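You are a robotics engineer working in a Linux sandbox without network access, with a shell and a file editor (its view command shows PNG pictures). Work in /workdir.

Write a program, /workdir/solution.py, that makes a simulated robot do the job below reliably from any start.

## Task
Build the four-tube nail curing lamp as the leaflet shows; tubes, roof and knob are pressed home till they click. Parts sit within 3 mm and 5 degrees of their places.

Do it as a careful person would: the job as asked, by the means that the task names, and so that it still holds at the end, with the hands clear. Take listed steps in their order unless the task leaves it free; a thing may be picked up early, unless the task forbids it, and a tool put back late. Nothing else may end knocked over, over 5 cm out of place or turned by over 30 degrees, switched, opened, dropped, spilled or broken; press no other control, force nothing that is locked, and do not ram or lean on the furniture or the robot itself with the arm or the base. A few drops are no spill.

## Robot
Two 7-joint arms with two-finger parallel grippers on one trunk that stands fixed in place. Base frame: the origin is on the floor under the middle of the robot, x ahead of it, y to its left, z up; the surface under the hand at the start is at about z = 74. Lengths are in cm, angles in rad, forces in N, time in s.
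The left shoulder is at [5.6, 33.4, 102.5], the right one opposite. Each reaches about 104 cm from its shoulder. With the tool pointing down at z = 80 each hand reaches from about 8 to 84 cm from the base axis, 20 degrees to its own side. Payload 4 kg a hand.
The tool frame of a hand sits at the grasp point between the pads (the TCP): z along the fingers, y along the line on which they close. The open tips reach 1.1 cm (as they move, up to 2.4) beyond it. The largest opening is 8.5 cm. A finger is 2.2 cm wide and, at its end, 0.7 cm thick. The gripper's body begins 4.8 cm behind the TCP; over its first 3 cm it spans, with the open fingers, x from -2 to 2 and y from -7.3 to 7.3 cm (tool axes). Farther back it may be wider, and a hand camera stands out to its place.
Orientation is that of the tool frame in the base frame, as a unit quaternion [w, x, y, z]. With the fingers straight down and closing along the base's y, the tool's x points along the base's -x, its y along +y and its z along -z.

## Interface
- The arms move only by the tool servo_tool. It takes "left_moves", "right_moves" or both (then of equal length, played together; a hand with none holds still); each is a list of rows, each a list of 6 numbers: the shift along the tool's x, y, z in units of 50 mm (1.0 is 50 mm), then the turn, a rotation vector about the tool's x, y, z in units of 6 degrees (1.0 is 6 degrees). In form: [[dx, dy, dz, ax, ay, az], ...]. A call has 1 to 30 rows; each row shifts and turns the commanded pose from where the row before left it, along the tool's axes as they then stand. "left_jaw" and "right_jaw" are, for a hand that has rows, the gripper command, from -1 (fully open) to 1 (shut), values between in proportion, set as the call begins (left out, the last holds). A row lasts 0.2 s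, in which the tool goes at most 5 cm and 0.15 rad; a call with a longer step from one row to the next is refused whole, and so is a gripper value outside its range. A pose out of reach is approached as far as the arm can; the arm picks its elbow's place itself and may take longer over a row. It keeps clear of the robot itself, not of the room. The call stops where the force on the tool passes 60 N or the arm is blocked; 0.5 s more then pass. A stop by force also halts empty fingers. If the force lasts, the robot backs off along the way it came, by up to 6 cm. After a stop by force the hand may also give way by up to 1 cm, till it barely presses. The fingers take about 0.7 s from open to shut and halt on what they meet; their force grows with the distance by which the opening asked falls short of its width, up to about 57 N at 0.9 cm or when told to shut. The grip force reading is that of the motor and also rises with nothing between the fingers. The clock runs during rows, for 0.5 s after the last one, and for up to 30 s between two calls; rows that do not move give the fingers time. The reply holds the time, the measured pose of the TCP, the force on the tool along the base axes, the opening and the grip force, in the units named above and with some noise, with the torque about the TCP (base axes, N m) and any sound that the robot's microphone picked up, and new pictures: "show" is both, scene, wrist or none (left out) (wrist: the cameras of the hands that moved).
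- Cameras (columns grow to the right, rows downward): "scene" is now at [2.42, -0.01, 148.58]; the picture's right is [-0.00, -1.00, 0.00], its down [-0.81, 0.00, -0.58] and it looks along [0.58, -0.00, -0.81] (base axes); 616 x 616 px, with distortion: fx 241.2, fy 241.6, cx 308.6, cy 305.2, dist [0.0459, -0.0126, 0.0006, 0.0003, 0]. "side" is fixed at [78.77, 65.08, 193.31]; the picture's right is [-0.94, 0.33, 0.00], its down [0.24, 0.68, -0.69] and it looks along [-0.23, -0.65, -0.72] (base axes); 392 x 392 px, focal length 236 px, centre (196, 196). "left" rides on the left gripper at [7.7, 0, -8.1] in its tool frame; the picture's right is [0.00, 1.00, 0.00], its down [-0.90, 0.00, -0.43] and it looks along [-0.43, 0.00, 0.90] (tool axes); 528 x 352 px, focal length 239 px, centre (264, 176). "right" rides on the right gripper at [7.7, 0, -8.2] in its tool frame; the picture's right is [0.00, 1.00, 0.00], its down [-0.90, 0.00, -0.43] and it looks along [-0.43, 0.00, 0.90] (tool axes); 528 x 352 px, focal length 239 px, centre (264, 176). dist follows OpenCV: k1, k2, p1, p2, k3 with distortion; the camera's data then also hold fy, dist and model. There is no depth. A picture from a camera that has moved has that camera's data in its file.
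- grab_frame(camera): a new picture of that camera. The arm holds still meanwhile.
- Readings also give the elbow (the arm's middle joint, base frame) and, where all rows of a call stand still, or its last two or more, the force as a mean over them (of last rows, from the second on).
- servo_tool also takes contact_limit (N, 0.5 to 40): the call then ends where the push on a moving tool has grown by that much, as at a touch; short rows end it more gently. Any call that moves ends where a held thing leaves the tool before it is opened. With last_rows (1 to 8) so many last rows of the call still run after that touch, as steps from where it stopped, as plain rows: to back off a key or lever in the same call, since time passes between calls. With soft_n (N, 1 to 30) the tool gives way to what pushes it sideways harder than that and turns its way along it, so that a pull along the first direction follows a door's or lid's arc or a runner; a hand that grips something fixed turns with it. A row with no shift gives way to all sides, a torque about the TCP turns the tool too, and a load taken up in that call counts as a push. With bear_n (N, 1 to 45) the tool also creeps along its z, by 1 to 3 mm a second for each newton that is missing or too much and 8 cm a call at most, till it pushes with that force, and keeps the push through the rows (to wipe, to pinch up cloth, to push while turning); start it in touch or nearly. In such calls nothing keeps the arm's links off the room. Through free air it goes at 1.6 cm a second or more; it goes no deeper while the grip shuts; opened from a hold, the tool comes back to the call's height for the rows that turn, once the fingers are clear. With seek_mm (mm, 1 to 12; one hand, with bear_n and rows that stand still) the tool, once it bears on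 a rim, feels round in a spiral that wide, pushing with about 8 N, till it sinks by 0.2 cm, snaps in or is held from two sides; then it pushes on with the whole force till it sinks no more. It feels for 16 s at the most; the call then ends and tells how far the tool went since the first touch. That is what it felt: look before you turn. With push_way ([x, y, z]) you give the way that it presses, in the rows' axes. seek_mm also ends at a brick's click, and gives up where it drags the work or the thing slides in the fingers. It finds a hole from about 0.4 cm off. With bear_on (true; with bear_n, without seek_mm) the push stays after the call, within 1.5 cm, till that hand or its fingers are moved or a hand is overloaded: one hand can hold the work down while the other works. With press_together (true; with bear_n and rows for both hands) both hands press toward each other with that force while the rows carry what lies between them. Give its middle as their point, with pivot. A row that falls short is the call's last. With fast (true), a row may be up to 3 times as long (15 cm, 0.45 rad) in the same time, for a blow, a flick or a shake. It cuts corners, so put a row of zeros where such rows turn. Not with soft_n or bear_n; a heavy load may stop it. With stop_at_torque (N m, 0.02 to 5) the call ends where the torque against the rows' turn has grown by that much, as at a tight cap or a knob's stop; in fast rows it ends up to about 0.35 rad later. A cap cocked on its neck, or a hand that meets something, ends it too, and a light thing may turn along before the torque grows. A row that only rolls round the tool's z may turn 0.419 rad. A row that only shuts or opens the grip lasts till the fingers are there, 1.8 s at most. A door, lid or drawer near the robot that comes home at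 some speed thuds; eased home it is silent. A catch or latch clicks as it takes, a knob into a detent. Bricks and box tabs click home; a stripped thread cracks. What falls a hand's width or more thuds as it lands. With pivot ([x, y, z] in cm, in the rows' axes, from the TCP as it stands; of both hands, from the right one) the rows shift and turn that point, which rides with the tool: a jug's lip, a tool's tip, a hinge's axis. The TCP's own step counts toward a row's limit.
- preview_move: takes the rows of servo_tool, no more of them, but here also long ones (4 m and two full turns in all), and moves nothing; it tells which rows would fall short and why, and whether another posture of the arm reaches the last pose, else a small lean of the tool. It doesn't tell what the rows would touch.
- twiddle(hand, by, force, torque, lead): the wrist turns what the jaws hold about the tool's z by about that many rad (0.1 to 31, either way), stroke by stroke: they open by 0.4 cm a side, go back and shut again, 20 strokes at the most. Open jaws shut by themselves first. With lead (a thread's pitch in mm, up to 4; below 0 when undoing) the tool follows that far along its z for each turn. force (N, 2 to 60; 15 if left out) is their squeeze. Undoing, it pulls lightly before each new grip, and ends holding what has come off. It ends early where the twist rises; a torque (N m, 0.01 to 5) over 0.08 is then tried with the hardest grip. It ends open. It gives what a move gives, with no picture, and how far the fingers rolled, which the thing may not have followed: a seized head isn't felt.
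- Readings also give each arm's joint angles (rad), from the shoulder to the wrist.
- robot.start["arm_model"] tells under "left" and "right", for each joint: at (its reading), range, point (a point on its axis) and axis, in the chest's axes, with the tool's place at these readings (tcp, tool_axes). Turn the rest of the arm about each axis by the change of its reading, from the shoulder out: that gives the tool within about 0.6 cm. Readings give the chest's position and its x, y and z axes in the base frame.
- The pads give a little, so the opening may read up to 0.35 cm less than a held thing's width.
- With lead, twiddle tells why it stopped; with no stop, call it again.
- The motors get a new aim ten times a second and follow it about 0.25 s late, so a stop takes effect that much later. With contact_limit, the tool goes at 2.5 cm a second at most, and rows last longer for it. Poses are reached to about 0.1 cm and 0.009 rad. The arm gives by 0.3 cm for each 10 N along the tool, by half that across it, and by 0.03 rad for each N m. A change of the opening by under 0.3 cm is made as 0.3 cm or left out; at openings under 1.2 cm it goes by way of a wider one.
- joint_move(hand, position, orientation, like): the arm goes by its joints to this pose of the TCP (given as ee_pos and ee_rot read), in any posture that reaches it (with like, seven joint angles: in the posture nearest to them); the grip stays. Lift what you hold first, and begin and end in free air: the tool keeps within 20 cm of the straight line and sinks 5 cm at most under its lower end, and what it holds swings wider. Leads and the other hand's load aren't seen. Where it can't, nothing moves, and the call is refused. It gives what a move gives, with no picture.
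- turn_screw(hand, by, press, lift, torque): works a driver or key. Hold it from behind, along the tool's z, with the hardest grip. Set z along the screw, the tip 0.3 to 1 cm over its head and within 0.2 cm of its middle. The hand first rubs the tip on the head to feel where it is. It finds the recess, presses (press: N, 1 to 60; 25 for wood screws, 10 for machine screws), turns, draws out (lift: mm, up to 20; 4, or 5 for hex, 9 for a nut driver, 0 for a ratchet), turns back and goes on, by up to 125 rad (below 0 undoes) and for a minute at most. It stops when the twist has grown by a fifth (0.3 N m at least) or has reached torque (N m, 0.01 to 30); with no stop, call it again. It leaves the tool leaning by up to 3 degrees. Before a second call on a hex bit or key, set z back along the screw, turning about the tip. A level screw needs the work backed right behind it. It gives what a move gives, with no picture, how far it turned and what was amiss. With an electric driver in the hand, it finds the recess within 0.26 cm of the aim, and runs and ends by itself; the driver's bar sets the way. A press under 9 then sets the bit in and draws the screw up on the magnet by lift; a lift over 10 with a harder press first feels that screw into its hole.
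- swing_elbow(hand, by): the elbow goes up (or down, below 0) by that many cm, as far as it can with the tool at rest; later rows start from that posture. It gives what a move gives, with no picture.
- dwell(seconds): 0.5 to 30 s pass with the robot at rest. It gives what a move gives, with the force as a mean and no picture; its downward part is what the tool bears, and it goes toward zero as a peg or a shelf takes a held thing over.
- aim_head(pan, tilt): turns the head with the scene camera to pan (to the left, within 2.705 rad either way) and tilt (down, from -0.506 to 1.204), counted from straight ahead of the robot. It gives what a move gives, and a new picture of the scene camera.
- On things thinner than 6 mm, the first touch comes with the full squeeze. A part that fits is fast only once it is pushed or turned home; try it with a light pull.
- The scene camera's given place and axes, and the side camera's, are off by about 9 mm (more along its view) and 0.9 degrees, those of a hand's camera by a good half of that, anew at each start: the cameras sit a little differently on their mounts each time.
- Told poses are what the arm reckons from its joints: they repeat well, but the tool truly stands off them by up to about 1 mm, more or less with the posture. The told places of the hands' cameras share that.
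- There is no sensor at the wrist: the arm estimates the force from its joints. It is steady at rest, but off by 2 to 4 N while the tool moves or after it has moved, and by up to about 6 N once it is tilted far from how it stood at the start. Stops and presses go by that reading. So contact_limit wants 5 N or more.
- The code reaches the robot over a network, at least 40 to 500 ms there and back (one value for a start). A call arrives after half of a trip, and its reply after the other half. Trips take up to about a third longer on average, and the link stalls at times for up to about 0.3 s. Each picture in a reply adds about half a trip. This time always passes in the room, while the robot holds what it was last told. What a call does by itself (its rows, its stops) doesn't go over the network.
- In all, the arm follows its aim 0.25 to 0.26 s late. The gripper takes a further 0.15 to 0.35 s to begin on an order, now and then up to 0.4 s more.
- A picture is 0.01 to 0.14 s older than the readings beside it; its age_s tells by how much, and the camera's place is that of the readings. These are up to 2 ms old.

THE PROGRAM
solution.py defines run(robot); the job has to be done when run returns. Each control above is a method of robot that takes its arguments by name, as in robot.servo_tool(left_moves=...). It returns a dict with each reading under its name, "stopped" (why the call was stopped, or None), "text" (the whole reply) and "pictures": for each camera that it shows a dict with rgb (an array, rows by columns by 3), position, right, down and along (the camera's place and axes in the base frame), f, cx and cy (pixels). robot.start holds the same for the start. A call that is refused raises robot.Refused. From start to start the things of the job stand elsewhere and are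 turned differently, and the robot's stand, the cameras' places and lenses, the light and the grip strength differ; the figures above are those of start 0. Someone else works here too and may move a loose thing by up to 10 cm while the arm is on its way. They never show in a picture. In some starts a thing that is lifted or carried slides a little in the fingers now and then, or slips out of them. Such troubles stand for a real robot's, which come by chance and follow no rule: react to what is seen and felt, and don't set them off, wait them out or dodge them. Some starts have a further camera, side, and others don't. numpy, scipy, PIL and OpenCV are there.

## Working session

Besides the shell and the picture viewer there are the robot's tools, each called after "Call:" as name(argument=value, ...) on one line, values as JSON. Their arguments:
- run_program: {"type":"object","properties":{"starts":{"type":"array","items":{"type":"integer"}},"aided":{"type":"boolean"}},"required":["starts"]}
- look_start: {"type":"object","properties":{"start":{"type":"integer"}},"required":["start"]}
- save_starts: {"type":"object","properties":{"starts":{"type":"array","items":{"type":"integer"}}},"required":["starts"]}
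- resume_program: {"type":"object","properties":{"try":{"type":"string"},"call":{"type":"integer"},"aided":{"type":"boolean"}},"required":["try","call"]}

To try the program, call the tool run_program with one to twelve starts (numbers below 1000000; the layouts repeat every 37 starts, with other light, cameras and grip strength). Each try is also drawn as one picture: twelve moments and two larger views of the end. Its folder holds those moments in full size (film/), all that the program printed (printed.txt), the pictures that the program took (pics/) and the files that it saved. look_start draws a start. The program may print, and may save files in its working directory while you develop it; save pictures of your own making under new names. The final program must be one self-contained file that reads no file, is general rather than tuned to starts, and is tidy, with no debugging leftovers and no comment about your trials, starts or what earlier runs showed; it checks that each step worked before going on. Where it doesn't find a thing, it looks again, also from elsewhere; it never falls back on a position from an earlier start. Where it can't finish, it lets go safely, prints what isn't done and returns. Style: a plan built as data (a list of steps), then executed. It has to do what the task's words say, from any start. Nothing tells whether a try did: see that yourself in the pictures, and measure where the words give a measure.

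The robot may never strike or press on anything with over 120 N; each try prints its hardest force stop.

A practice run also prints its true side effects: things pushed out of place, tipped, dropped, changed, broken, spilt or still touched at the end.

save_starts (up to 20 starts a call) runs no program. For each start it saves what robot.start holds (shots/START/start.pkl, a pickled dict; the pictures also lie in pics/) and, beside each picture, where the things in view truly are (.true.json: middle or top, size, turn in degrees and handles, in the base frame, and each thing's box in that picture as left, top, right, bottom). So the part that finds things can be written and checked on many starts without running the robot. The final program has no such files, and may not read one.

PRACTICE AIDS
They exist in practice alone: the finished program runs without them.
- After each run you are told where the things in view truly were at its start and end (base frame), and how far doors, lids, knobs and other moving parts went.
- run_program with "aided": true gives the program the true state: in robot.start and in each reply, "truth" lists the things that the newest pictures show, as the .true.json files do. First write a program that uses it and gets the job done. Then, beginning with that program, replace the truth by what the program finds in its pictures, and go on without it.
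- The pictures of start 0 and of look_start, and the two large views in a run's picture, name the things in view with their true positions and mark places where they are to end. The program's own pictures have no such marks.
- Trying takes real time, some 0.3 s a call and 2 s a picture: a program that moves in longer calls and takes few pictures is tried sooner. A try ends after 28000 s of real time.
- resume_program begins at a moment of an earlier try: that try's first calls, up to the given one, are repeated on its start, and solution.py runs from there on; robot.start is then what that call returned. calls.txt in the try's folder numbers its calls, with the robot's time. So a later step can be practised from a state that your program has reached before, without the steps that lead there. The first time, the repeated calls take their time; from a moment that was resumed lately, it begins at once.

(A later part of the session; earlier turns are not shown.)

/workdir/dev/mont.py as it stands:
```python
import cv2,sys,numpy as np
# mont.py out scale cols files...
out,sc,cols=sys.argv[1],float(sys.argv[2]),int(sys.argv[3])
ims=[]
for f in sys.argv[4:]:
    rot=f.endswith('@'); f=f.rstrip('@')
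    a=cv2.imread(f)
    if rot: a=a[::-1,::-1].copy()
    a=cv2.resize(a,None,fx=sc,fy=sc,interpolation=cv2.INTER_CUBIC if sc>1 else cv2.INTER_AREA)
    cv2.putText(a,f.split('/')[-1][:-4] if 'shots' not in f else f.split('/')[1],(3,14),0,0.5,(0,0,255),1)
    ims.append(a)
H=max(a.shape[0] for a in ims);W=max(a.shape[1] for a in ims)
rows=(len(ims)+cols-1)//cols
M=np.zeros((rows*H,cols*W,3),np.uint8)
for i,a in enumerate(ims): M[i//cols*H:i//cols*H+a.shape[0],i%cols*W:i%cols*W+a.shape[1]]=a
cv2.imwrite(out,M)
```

```bash
cd /workdir; P=runs/005_start2/pics; cat runs/005_start2/printed.txt | awk '{print}' | cut -c1-110 | head -22; L=$(ls $P/*_right.png | tail -n +2 | sed 's/$/@/'); python3 dev/mont.py pics/a.png 1 3 $(echo "$L" | head -12);  python3 dev/mont.py pics/b.png 1.5 2 $(echo "$L" | sed -n 13,20p)
```

```text
left t 2.5 at [ 40.06  49.98 109.98] err [ 0.06 -0.02 -0.02] 0.0 F [0.5, -0.4, 1.3] gap 8.53
right t 3.8 at [45.78  1.95 98.74] err [ 0.02 -0.05 -0.  ] 0.16 F [-0.9, 0.3, 0.2] gap 8.53
right t 5.7 at [47.26 -1.96 98.79] err [0.04 0.05 0.05] 0.27 F [-0.9, 0.4, 1.0] gap 8.53
right t 8.8 at [50.28 -5.45 98.19] err [-0.39  0.11 -0.07] 1.28 F [0.6, -0.1, 0.3] gap 8.53
right t 13.4 at [47.3   5.96 98.77] err [ 0.08 -0.05  0.03] 0.23 F [-1.0, -0.7, 1.1] gap 8.53
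right t 15.4 at [50.66  9.57 98.2 ] err [-0.01  0.01 -0.06] 0.4 F [0.1, 0.6, 0.4] gap 8.53
right t 17.3 at [55.33  9.35 97.86] err [-2.72  0.14  0.35] 18.92 F [-0.5, 0.1, 1.0] gap 8.53
right t 19.9 at [56.38  8.25 97.54] err [-4.89  4.62  0.03] 47.79 F [-0.5, -0.7, 1.2] gap 8.53
right t 20.8 at [56.29  8.31 97.58] err [ 4.29 -9.2   4.46] 38.65 F [-1.1, 0.3, 0.8] gap 8.53
right t 23.7 at [42.27 11.86 91.96] err [ 0.08  0.05 -0.01] 0.19 F [-0.7, 0.7, 0.4] gap 8.53
right t 25.8 at [38.01  1.92 91.94] err [-0.11 -0.08 -0.03] 0.23 F [-1.5, 0.0, 0.5] gap 8.53
right t 27.9 at [42.13 -7.75 92.02] err [-0.06  0.06  0.05] 0.46 F [-0.7, 0.1, 1.1] gap 8.53
right t 31.0 at [54.42  1.22 96.67] err [-1.06 -0.78 -0.71] 5.91 F [0.1, -1.2, 0.1] gap 8.53
right t 33.5 at [51.03 -4.92 85.66] err [-0.08  0.08 -0.  ] 0.44 F [-0.5, 0.9, -0.4] gap 8.53
right t 34.7 at [51.11  1.92 85.61] err [-0.   -0.08 -0.05] 0.27 F [-1.3, 0.8, 0.5] gap 8.53
right t 35.8 at [51.15  9.09 85.72] err [0.04 0.09 0.06] 0.33 F [-1.4, 1.1, 0.1] gap 8.53
right t 37.8 at [42.69 12.31 82.36] err [ 0.04 -0.19  0.1 ] 0.26 F [-0.3, -1.5, 1.1] gap 8.53
right t 40.5 at [42.63 -8.4  82.07] err [-0.02  0.1  -0.19] 0.37 F [-1.2, 0.3, -0.7] gap 8.53
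right t 43.3 at [42.63 -6.97 83.05] err [-0.05 -0.04  0.08] 0.36 F [-0.6, 0.3, 0.4] gap 8.53
right t 44.6 at [49.42 -6.68 84.9 ] err [ 0.09 -0.02  0.04] 0.41 F [-0.9, -0.8, -0.2] gap 8.53
right t 47.5 at [47.03 -8.49 81.56] err [ 0.04  0.01 -0.1 ] 0.48 F [-0.6, -0.6, 1.0] gap 8.53
right t 49.8 at [48.01 -6.   94.95] err [ 0.01  0.   -0.05] 0.11 F [0.0, -1.0, -0.1] gap 8.53
```

View /workdir/pics/a.png

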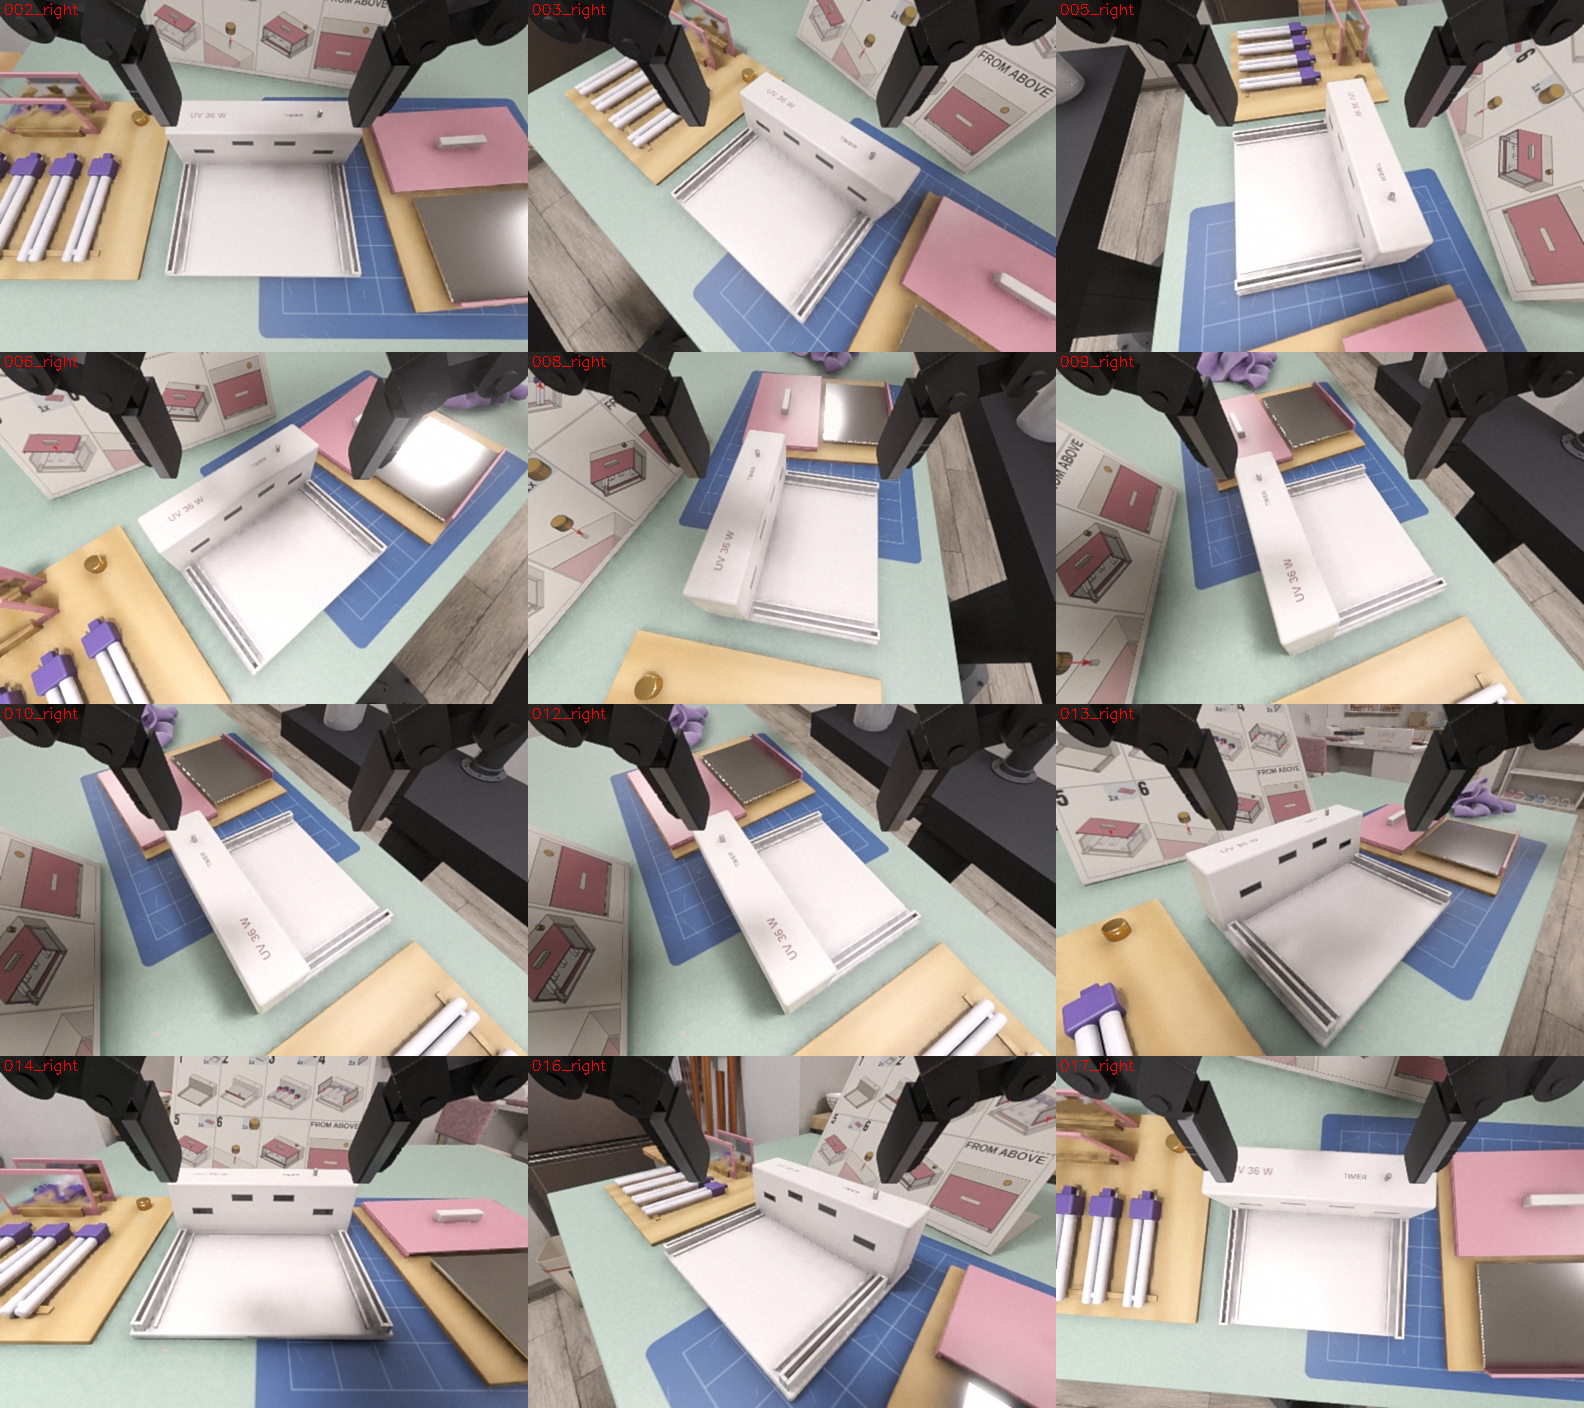

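View /workdir/pics/b.png

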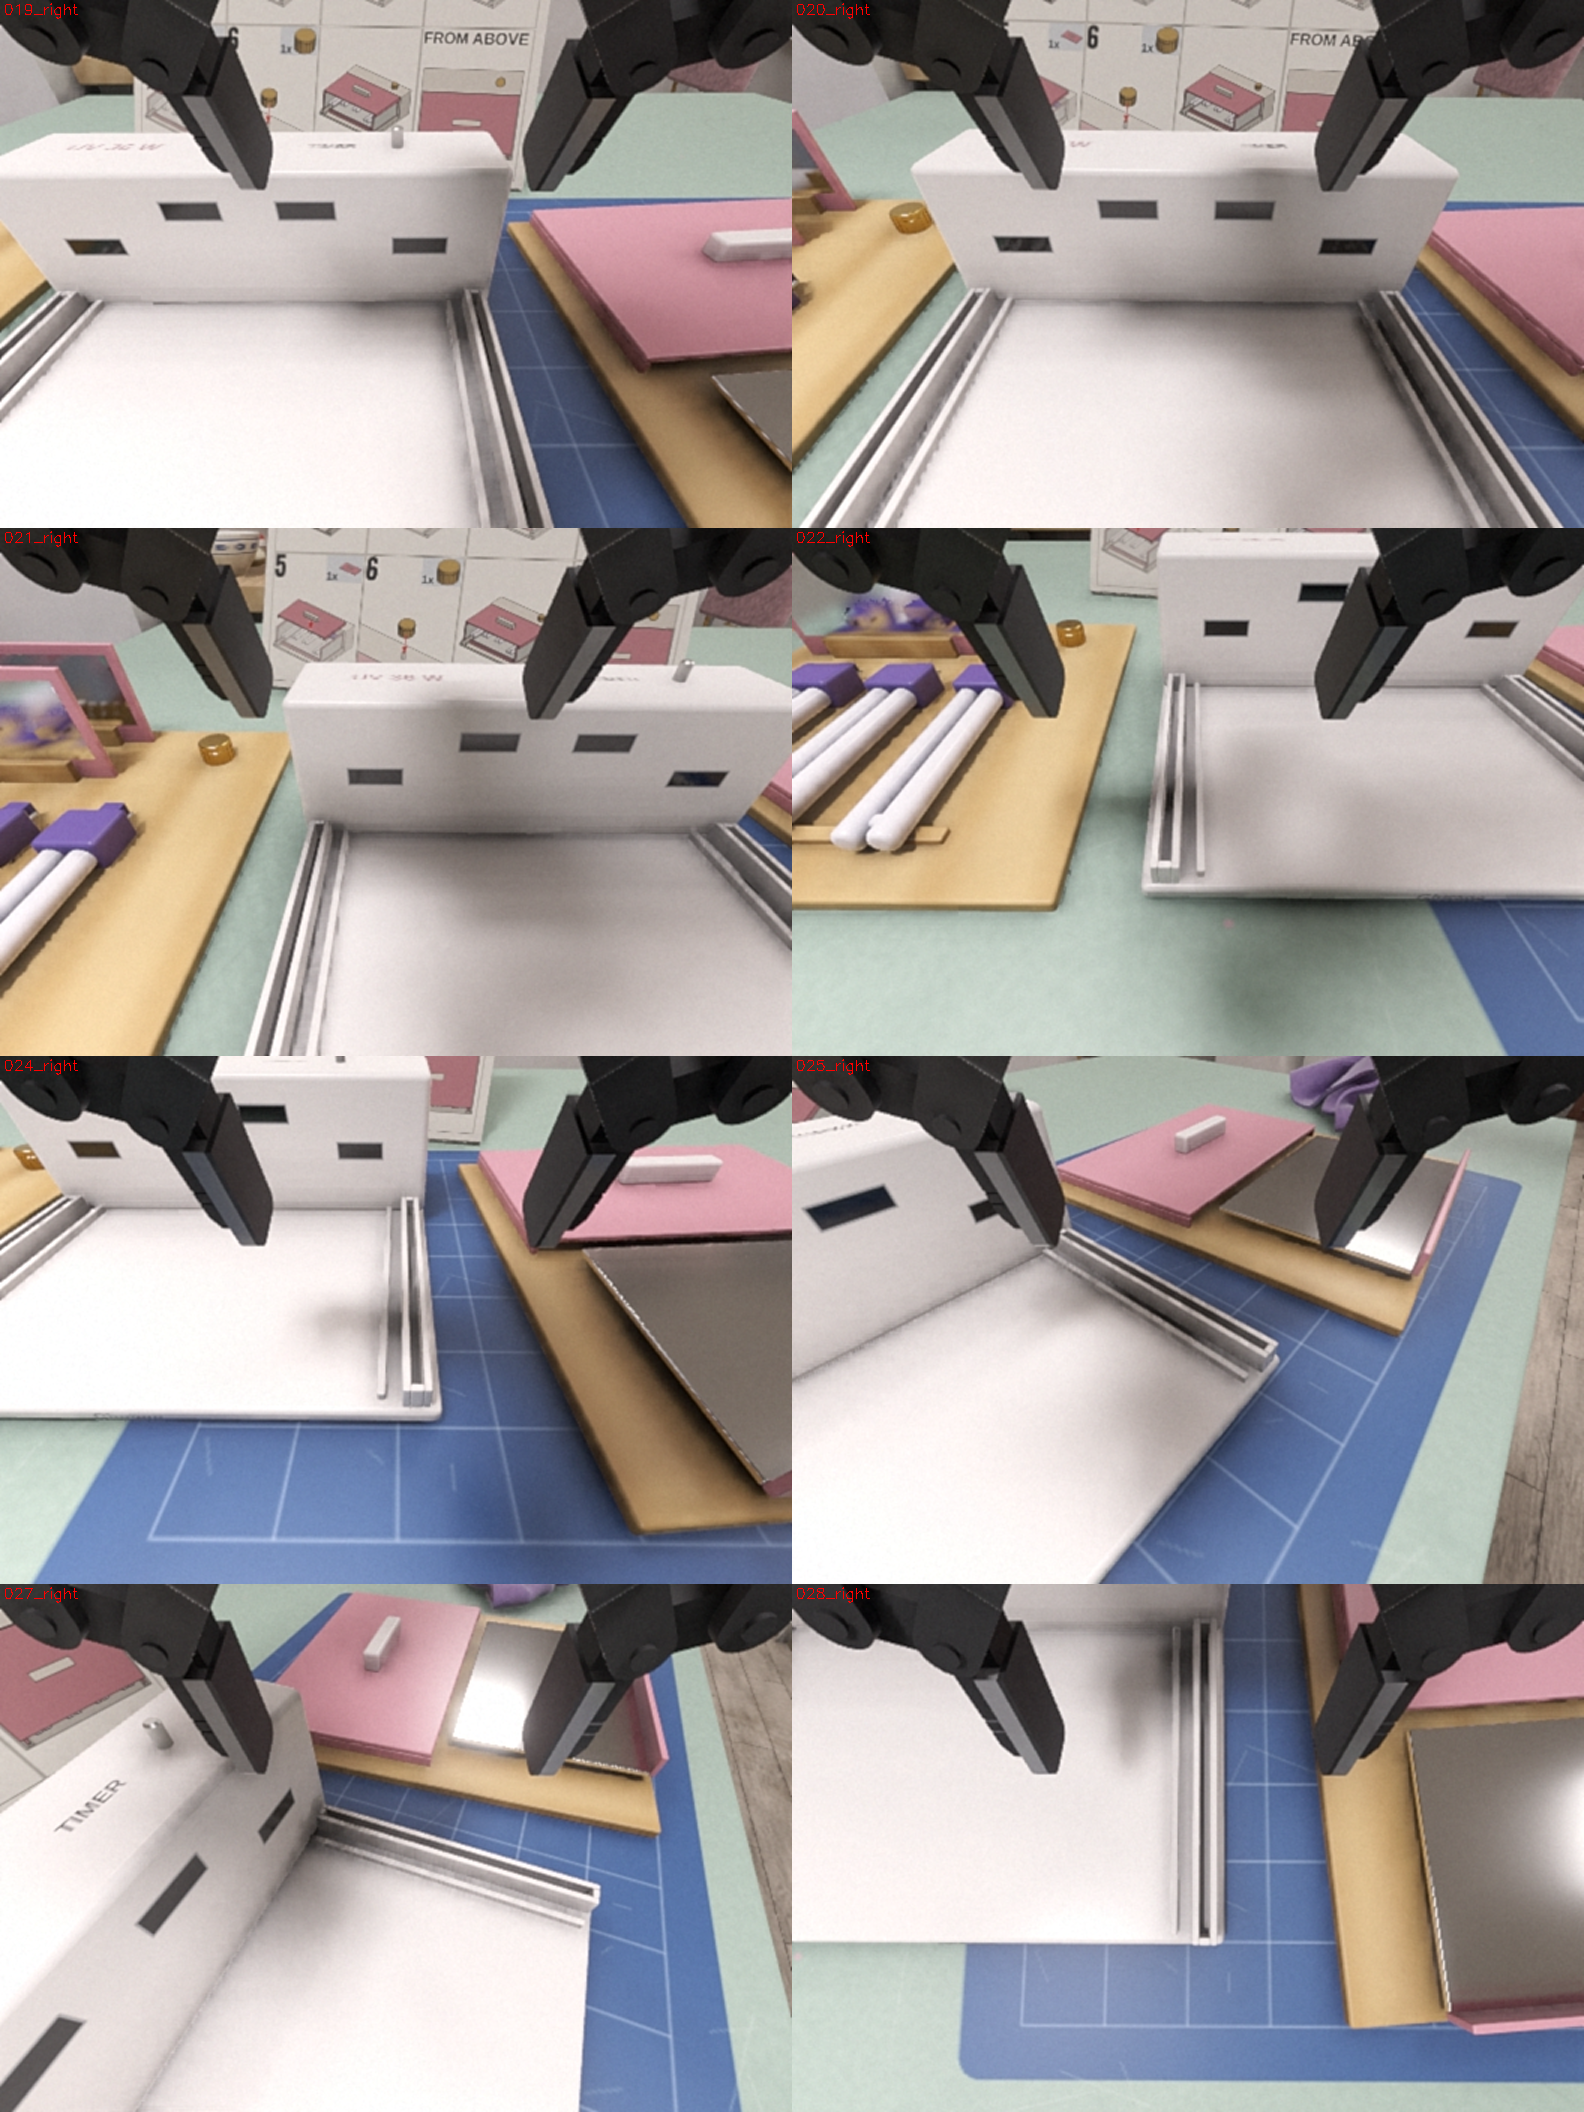

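```bash
cd /workdir; P=runs/005_start2/pics; L=$(ls $P/*_right.png | tail -n +2 | sed 's/$/@/'); python3 dev/mont.py pics/a.png 1.5 2 $(echo "$L" | sed -n 21,28p); L=$(ls $P/*_left.png | tail -n +2 | sed 's/$/@/');  python3 dev/mont.py pics/b.png 1 3 $L
```

```text
(no output)
```

View /workdir/pics/a.png

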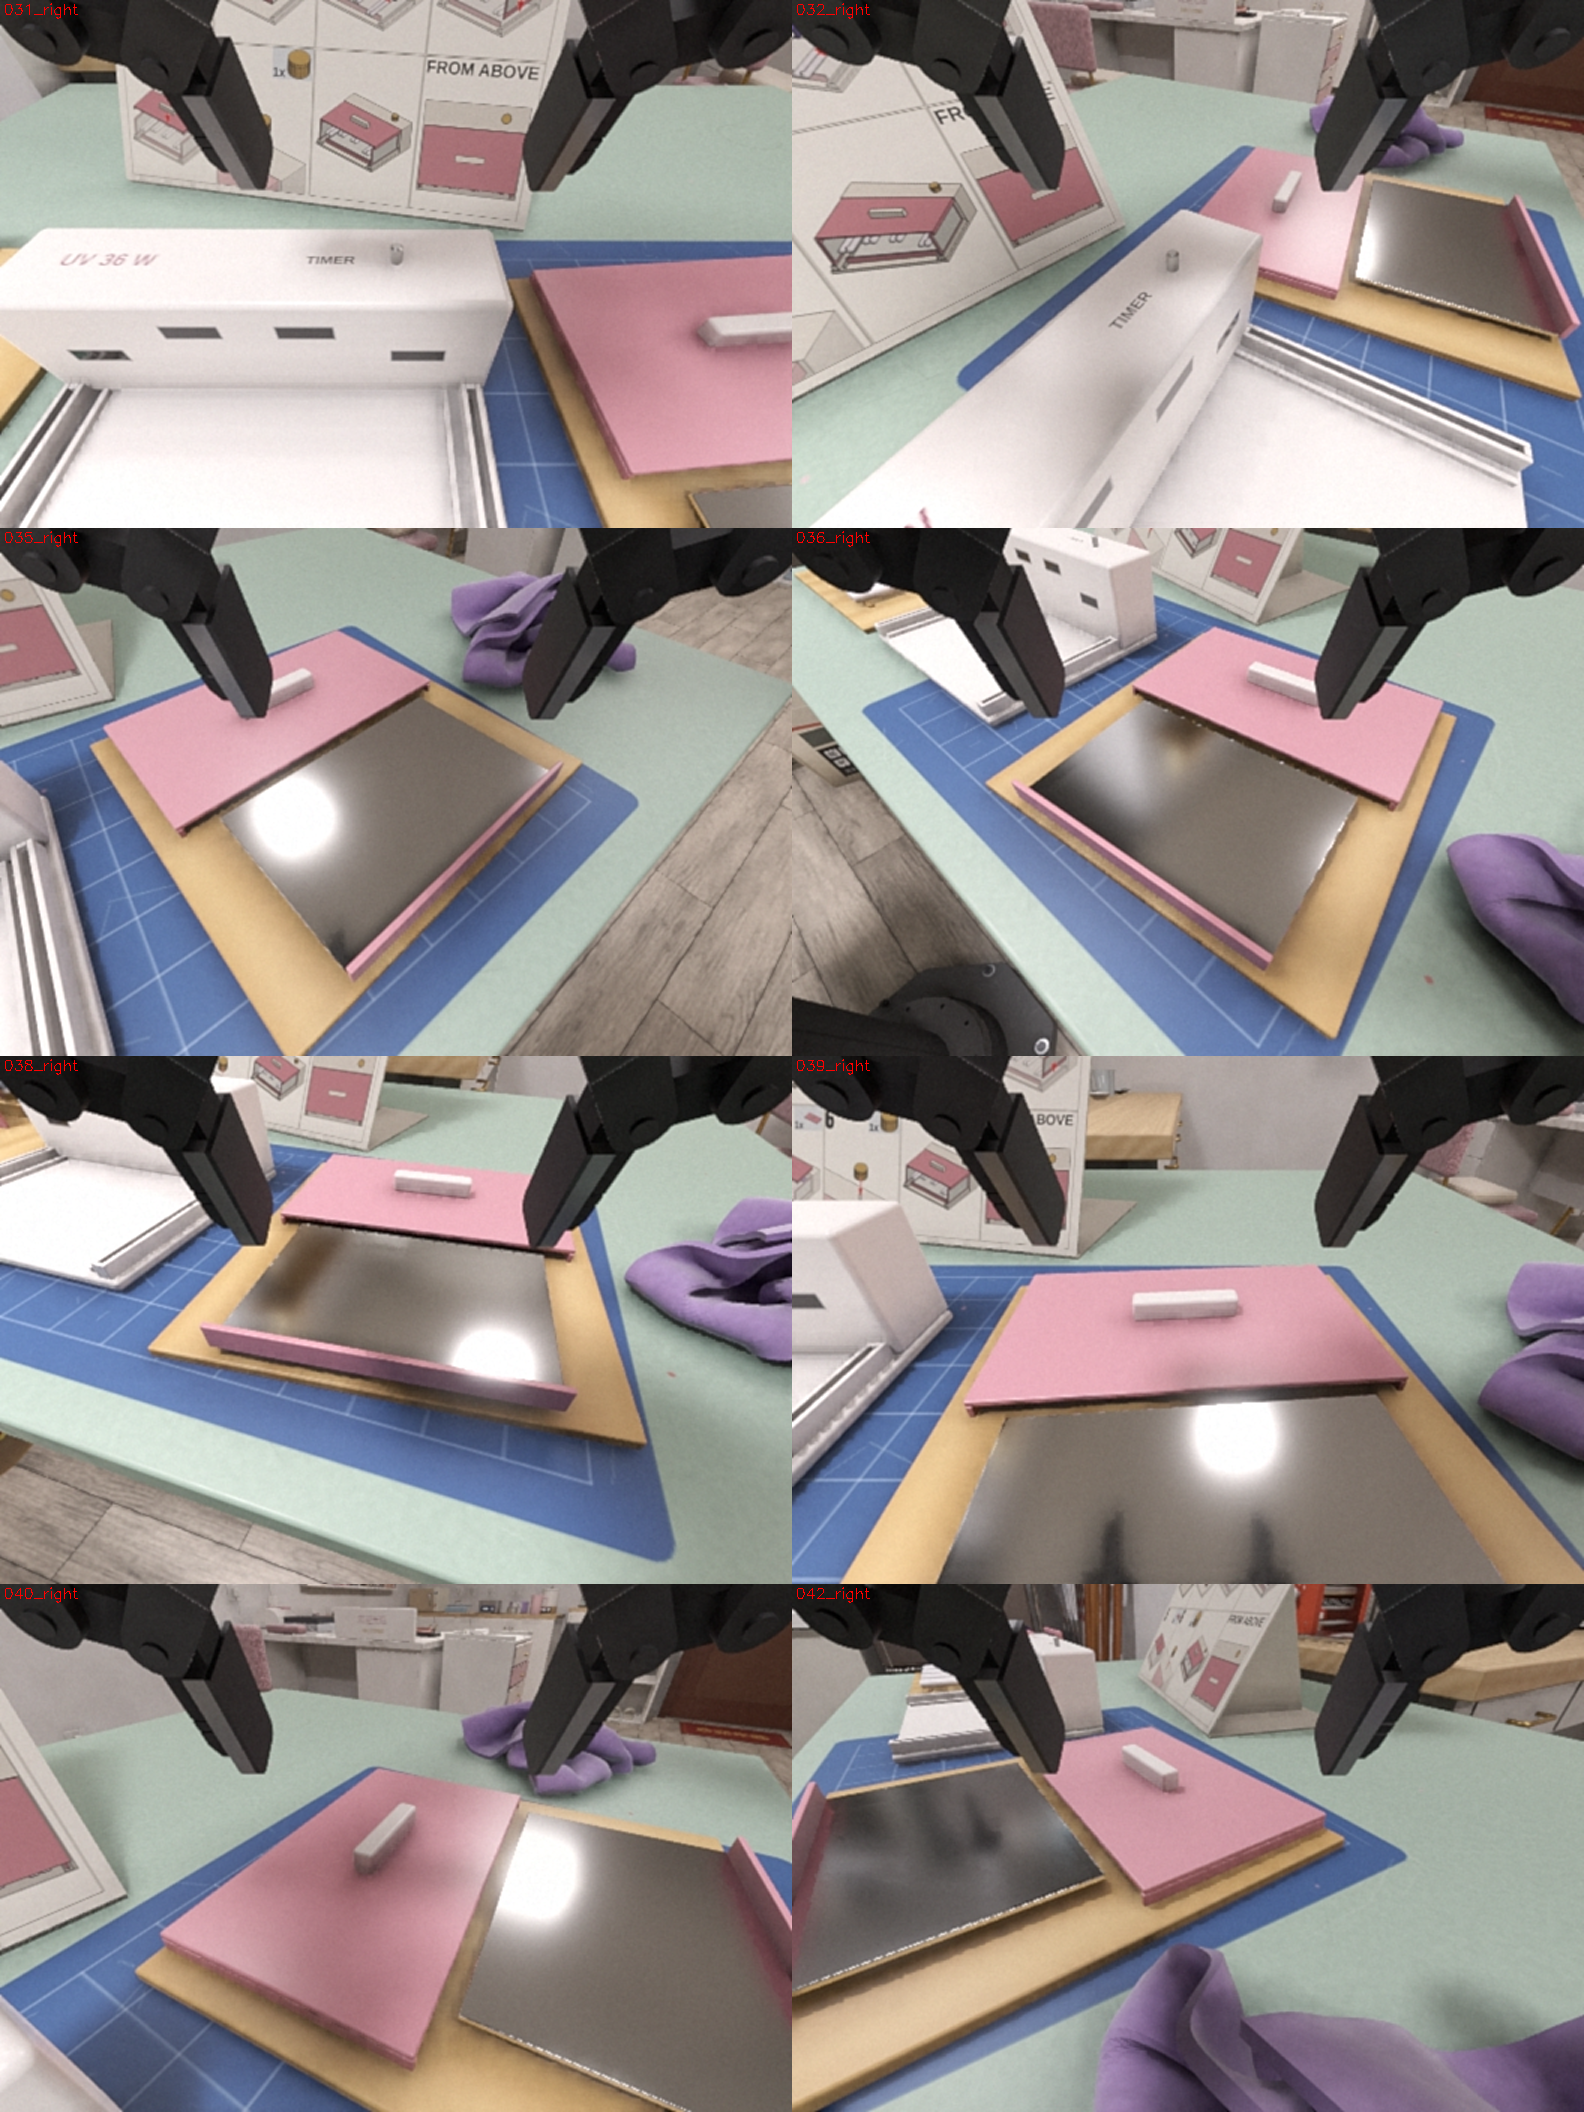

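View /workdir/pics/b.png

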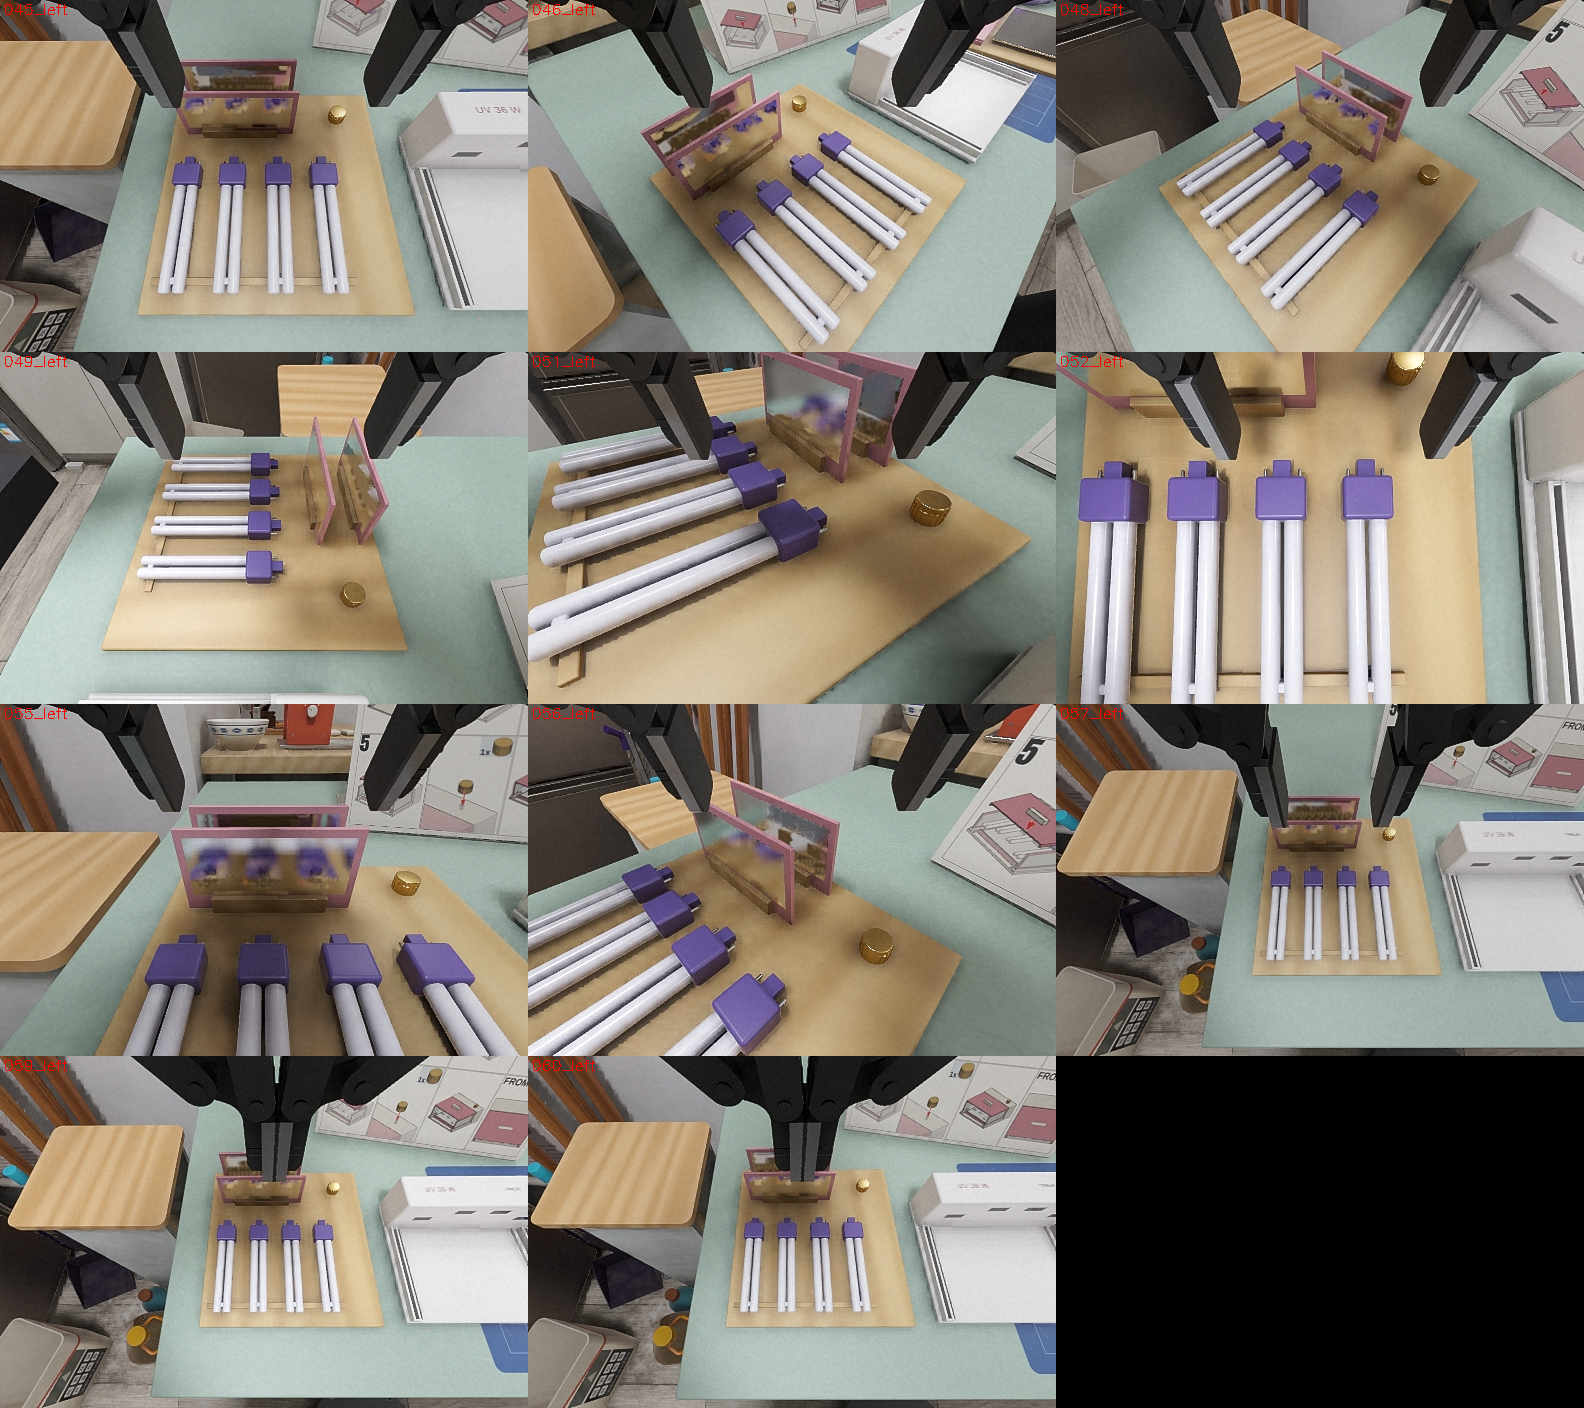

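```bash
cd /workdir; cat > dev/ba.py <<'E'
import cv2,json,glob,sys,numpy as np
from scipy.spatial.transform import Rotation as Rot
from scipy.optimize import least_squares
def load(f):
    j=json.load(open(f[:-4]+'.json')); im=cv2.imread(f)[...,::-1].copy()
    R=np.array([j['right'],j['down'],j['along']]).T
    u,s,vt=np.linalg.svd(R); R=u@vt
    return dict(rgb=im,R=R,c=np.array(j['position']),f=j['f'],cx=j['cx'],cy=j['cy'],name=f)
def corr(v,x): return v['R']@Rot.from_rotvec(x[:3]).as_matrix(), v['c']+v['R']@x[3:6]
def calib(views,verbose=True,freef=False):
    sift=cv2.SIFT_create(contrastThreshold=0.02)
    F=[]
    for v in views:
        g=cv2.cvtColor(v['rgb'],cv2.COLOR_RGB2GRAY)
        m=np.full(g.shape,255,np.uint8); m[222:,:]=0; m[222:,200:330]=255
        k,d=sift.detectAndCompute(g,m)
        F.append((np.array([p.pt for p in k])-0.25+0.5,d))
    I=[];J=[];A=[];B=[]
    bf=cv2.BFMatcher()
    for i in range(len(views)):
        for j in range(i+1,len(views)):
            if np.linalg.norm(views[i]['c']-views[j]['c'])<2: continue
            for m,n in bf.knnMatch(F[i][1],F[j][1],k=2):
                if m.distance<0.7*n.distance:
                    I.append(i);J.append(j);A.append(F[i][0][m.queryIdx]);B.append(F[j][0][m.trainIdx])
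    I,J,A,B=map(np.array,(I,J,A,B))
    def res(x,sel):
        P=[corr(v,x) for v in views]; R=np.array([p[0] for p in P]); C=np.array([p[1] for p in P])
        f=views[0]['f']+(x[6] if freef else 0); cc=np.array([264,176])+(x[7:9] if freef else 0)
        a=np.einsum('nij,nj->ni',R[I[sel]],np.c_[(A[sel]-cc)/f,np.ones(sel.sum())])
        b=np.einsum('nij,nj->ni',R[J[sel]],np.c_[(B[sel]-cc)/f,np.ones(sel.sum())])
        t=C[J[sel]]-C[I[sel]]
        na=np.cross(t,a);nb=np.cross(t,b)
        e=np.einsum('ni,ni->n',na,b)
        ga=np.einsum('nji,nj->ni',R[J[sel]],na)[:,:2];gb=np.einsum('nji,nj->ni',R[I[sel]],nb)[:,:2]
        return f*e/np.sqrt((ga**2).sum(1)+(gb**2).sum(1))
    x=np.zeros(9 if freef else 6); al=np.ones(len(I),bool)
    for th in (10,4,2,1):
        sel=np.abs(res(x,al))<th
        o=least_squares(res,x,args=(sel,),loss='cauchy',f_scale=th/3); x=o.x
    if verbose:
        r=res(x,sel); cov=np.linalg.inv(o.jac.T@o.jac)*r.var()
        print(sel.sum(),len(I),'rms',r.std().round(3),'x',np.degrees(x[:3]).round(3),x[3:].round(3),'sd',np.degrees(np.sqrt(np.diag(cov))[:3]).round(3),np.sqrt(np.diag(cov))[3:].round(3))
    return x
if __name__=='__main__':
    for h in('right','left'):
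        V=[load(f) for d in sys.argv[1:] for f in sorted(glob.glob(d+f'/pics/*_{h}.png'))]
        x=calib(V); np.save(f'dev/cal_{h}.npy',x); calib(V,freef=True); calib(V[::2]); calib(V[1::2])
E
time python3 dev/ba.py runs/005_start2 runs/004_start2
```

```text
7634 21112 rms 0.354 x [-0.36   0.011 -0.326] [ 0.036 -0.323 -0.222] sd [0.005 0.005 0.004] [0.004 0.007 0.005]
7635 21112 rms 0.354 x [-0.318  0.042 -0.329] [ 0.042 -0.332 -0.208 -0.047  0.228 -0.277] sd [0.017 0.012 0.005] [0.006 0.008 0.013 0.101 0.065 0.095]
1985 5185 rms 0.338 x [-0.405  0.033 -0.297] [ 0.036 -0.433 -0.132] sd [0.011 0.016 0.009] [0.012 0.015 0.012]
1528 4857 rms 0.363 x [-0.331  0.024 -0.353] [ 0.024 -0.264 -0.278] sd [0.015 0.015 0.009] [0.012 0.017 0.012]
761 2140 rms 0.393 x [0.457 0.24  0.232] [ 0.476 -0.911  0.705] sd [0.034 0.037 0.058] [0.025 0.042 0.05 ]
758 2140 rms 0.386 x [0.3   0.031 0.238] [ 0.472 -0.88   0.675  0.275 -0.997  0.856] sd [0.138 0.12  0.055] [0.025 0.042 0.05  0.408 0.528 0.651]
170 480 rms 0.308 x [0.935 0.329 0.74 ] [ 0.274 -0.558  0.398] sd [0.086 0.063 0.071] [0.042 0.052 0.04 ]
163 454 rms 0.398 x [0.361 0.293 0.285] [ 0.449 -0.968  0.736] sd [0.066 0.065 0.113] [0.108 0.247 0.135]
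real	0m17.396s
user	0m28.514s
sys	0m1.138s
```

```bash
cd /workdir; python3 dev/mont.py pics/a.png 0.62 6 $(for i in $(seq 0 17); do echo shots/$i/pics/000_left.png@ shots/$i/pics/000_right.png@; done);  python3 dev/mont.py pics/b.png 0.62 6 $(for i in $(seq 18 36); do echo shots/$i/pics/000_left.png@ shots/$i/pics/000_right.png@; done)
```

```text
(no output)
```

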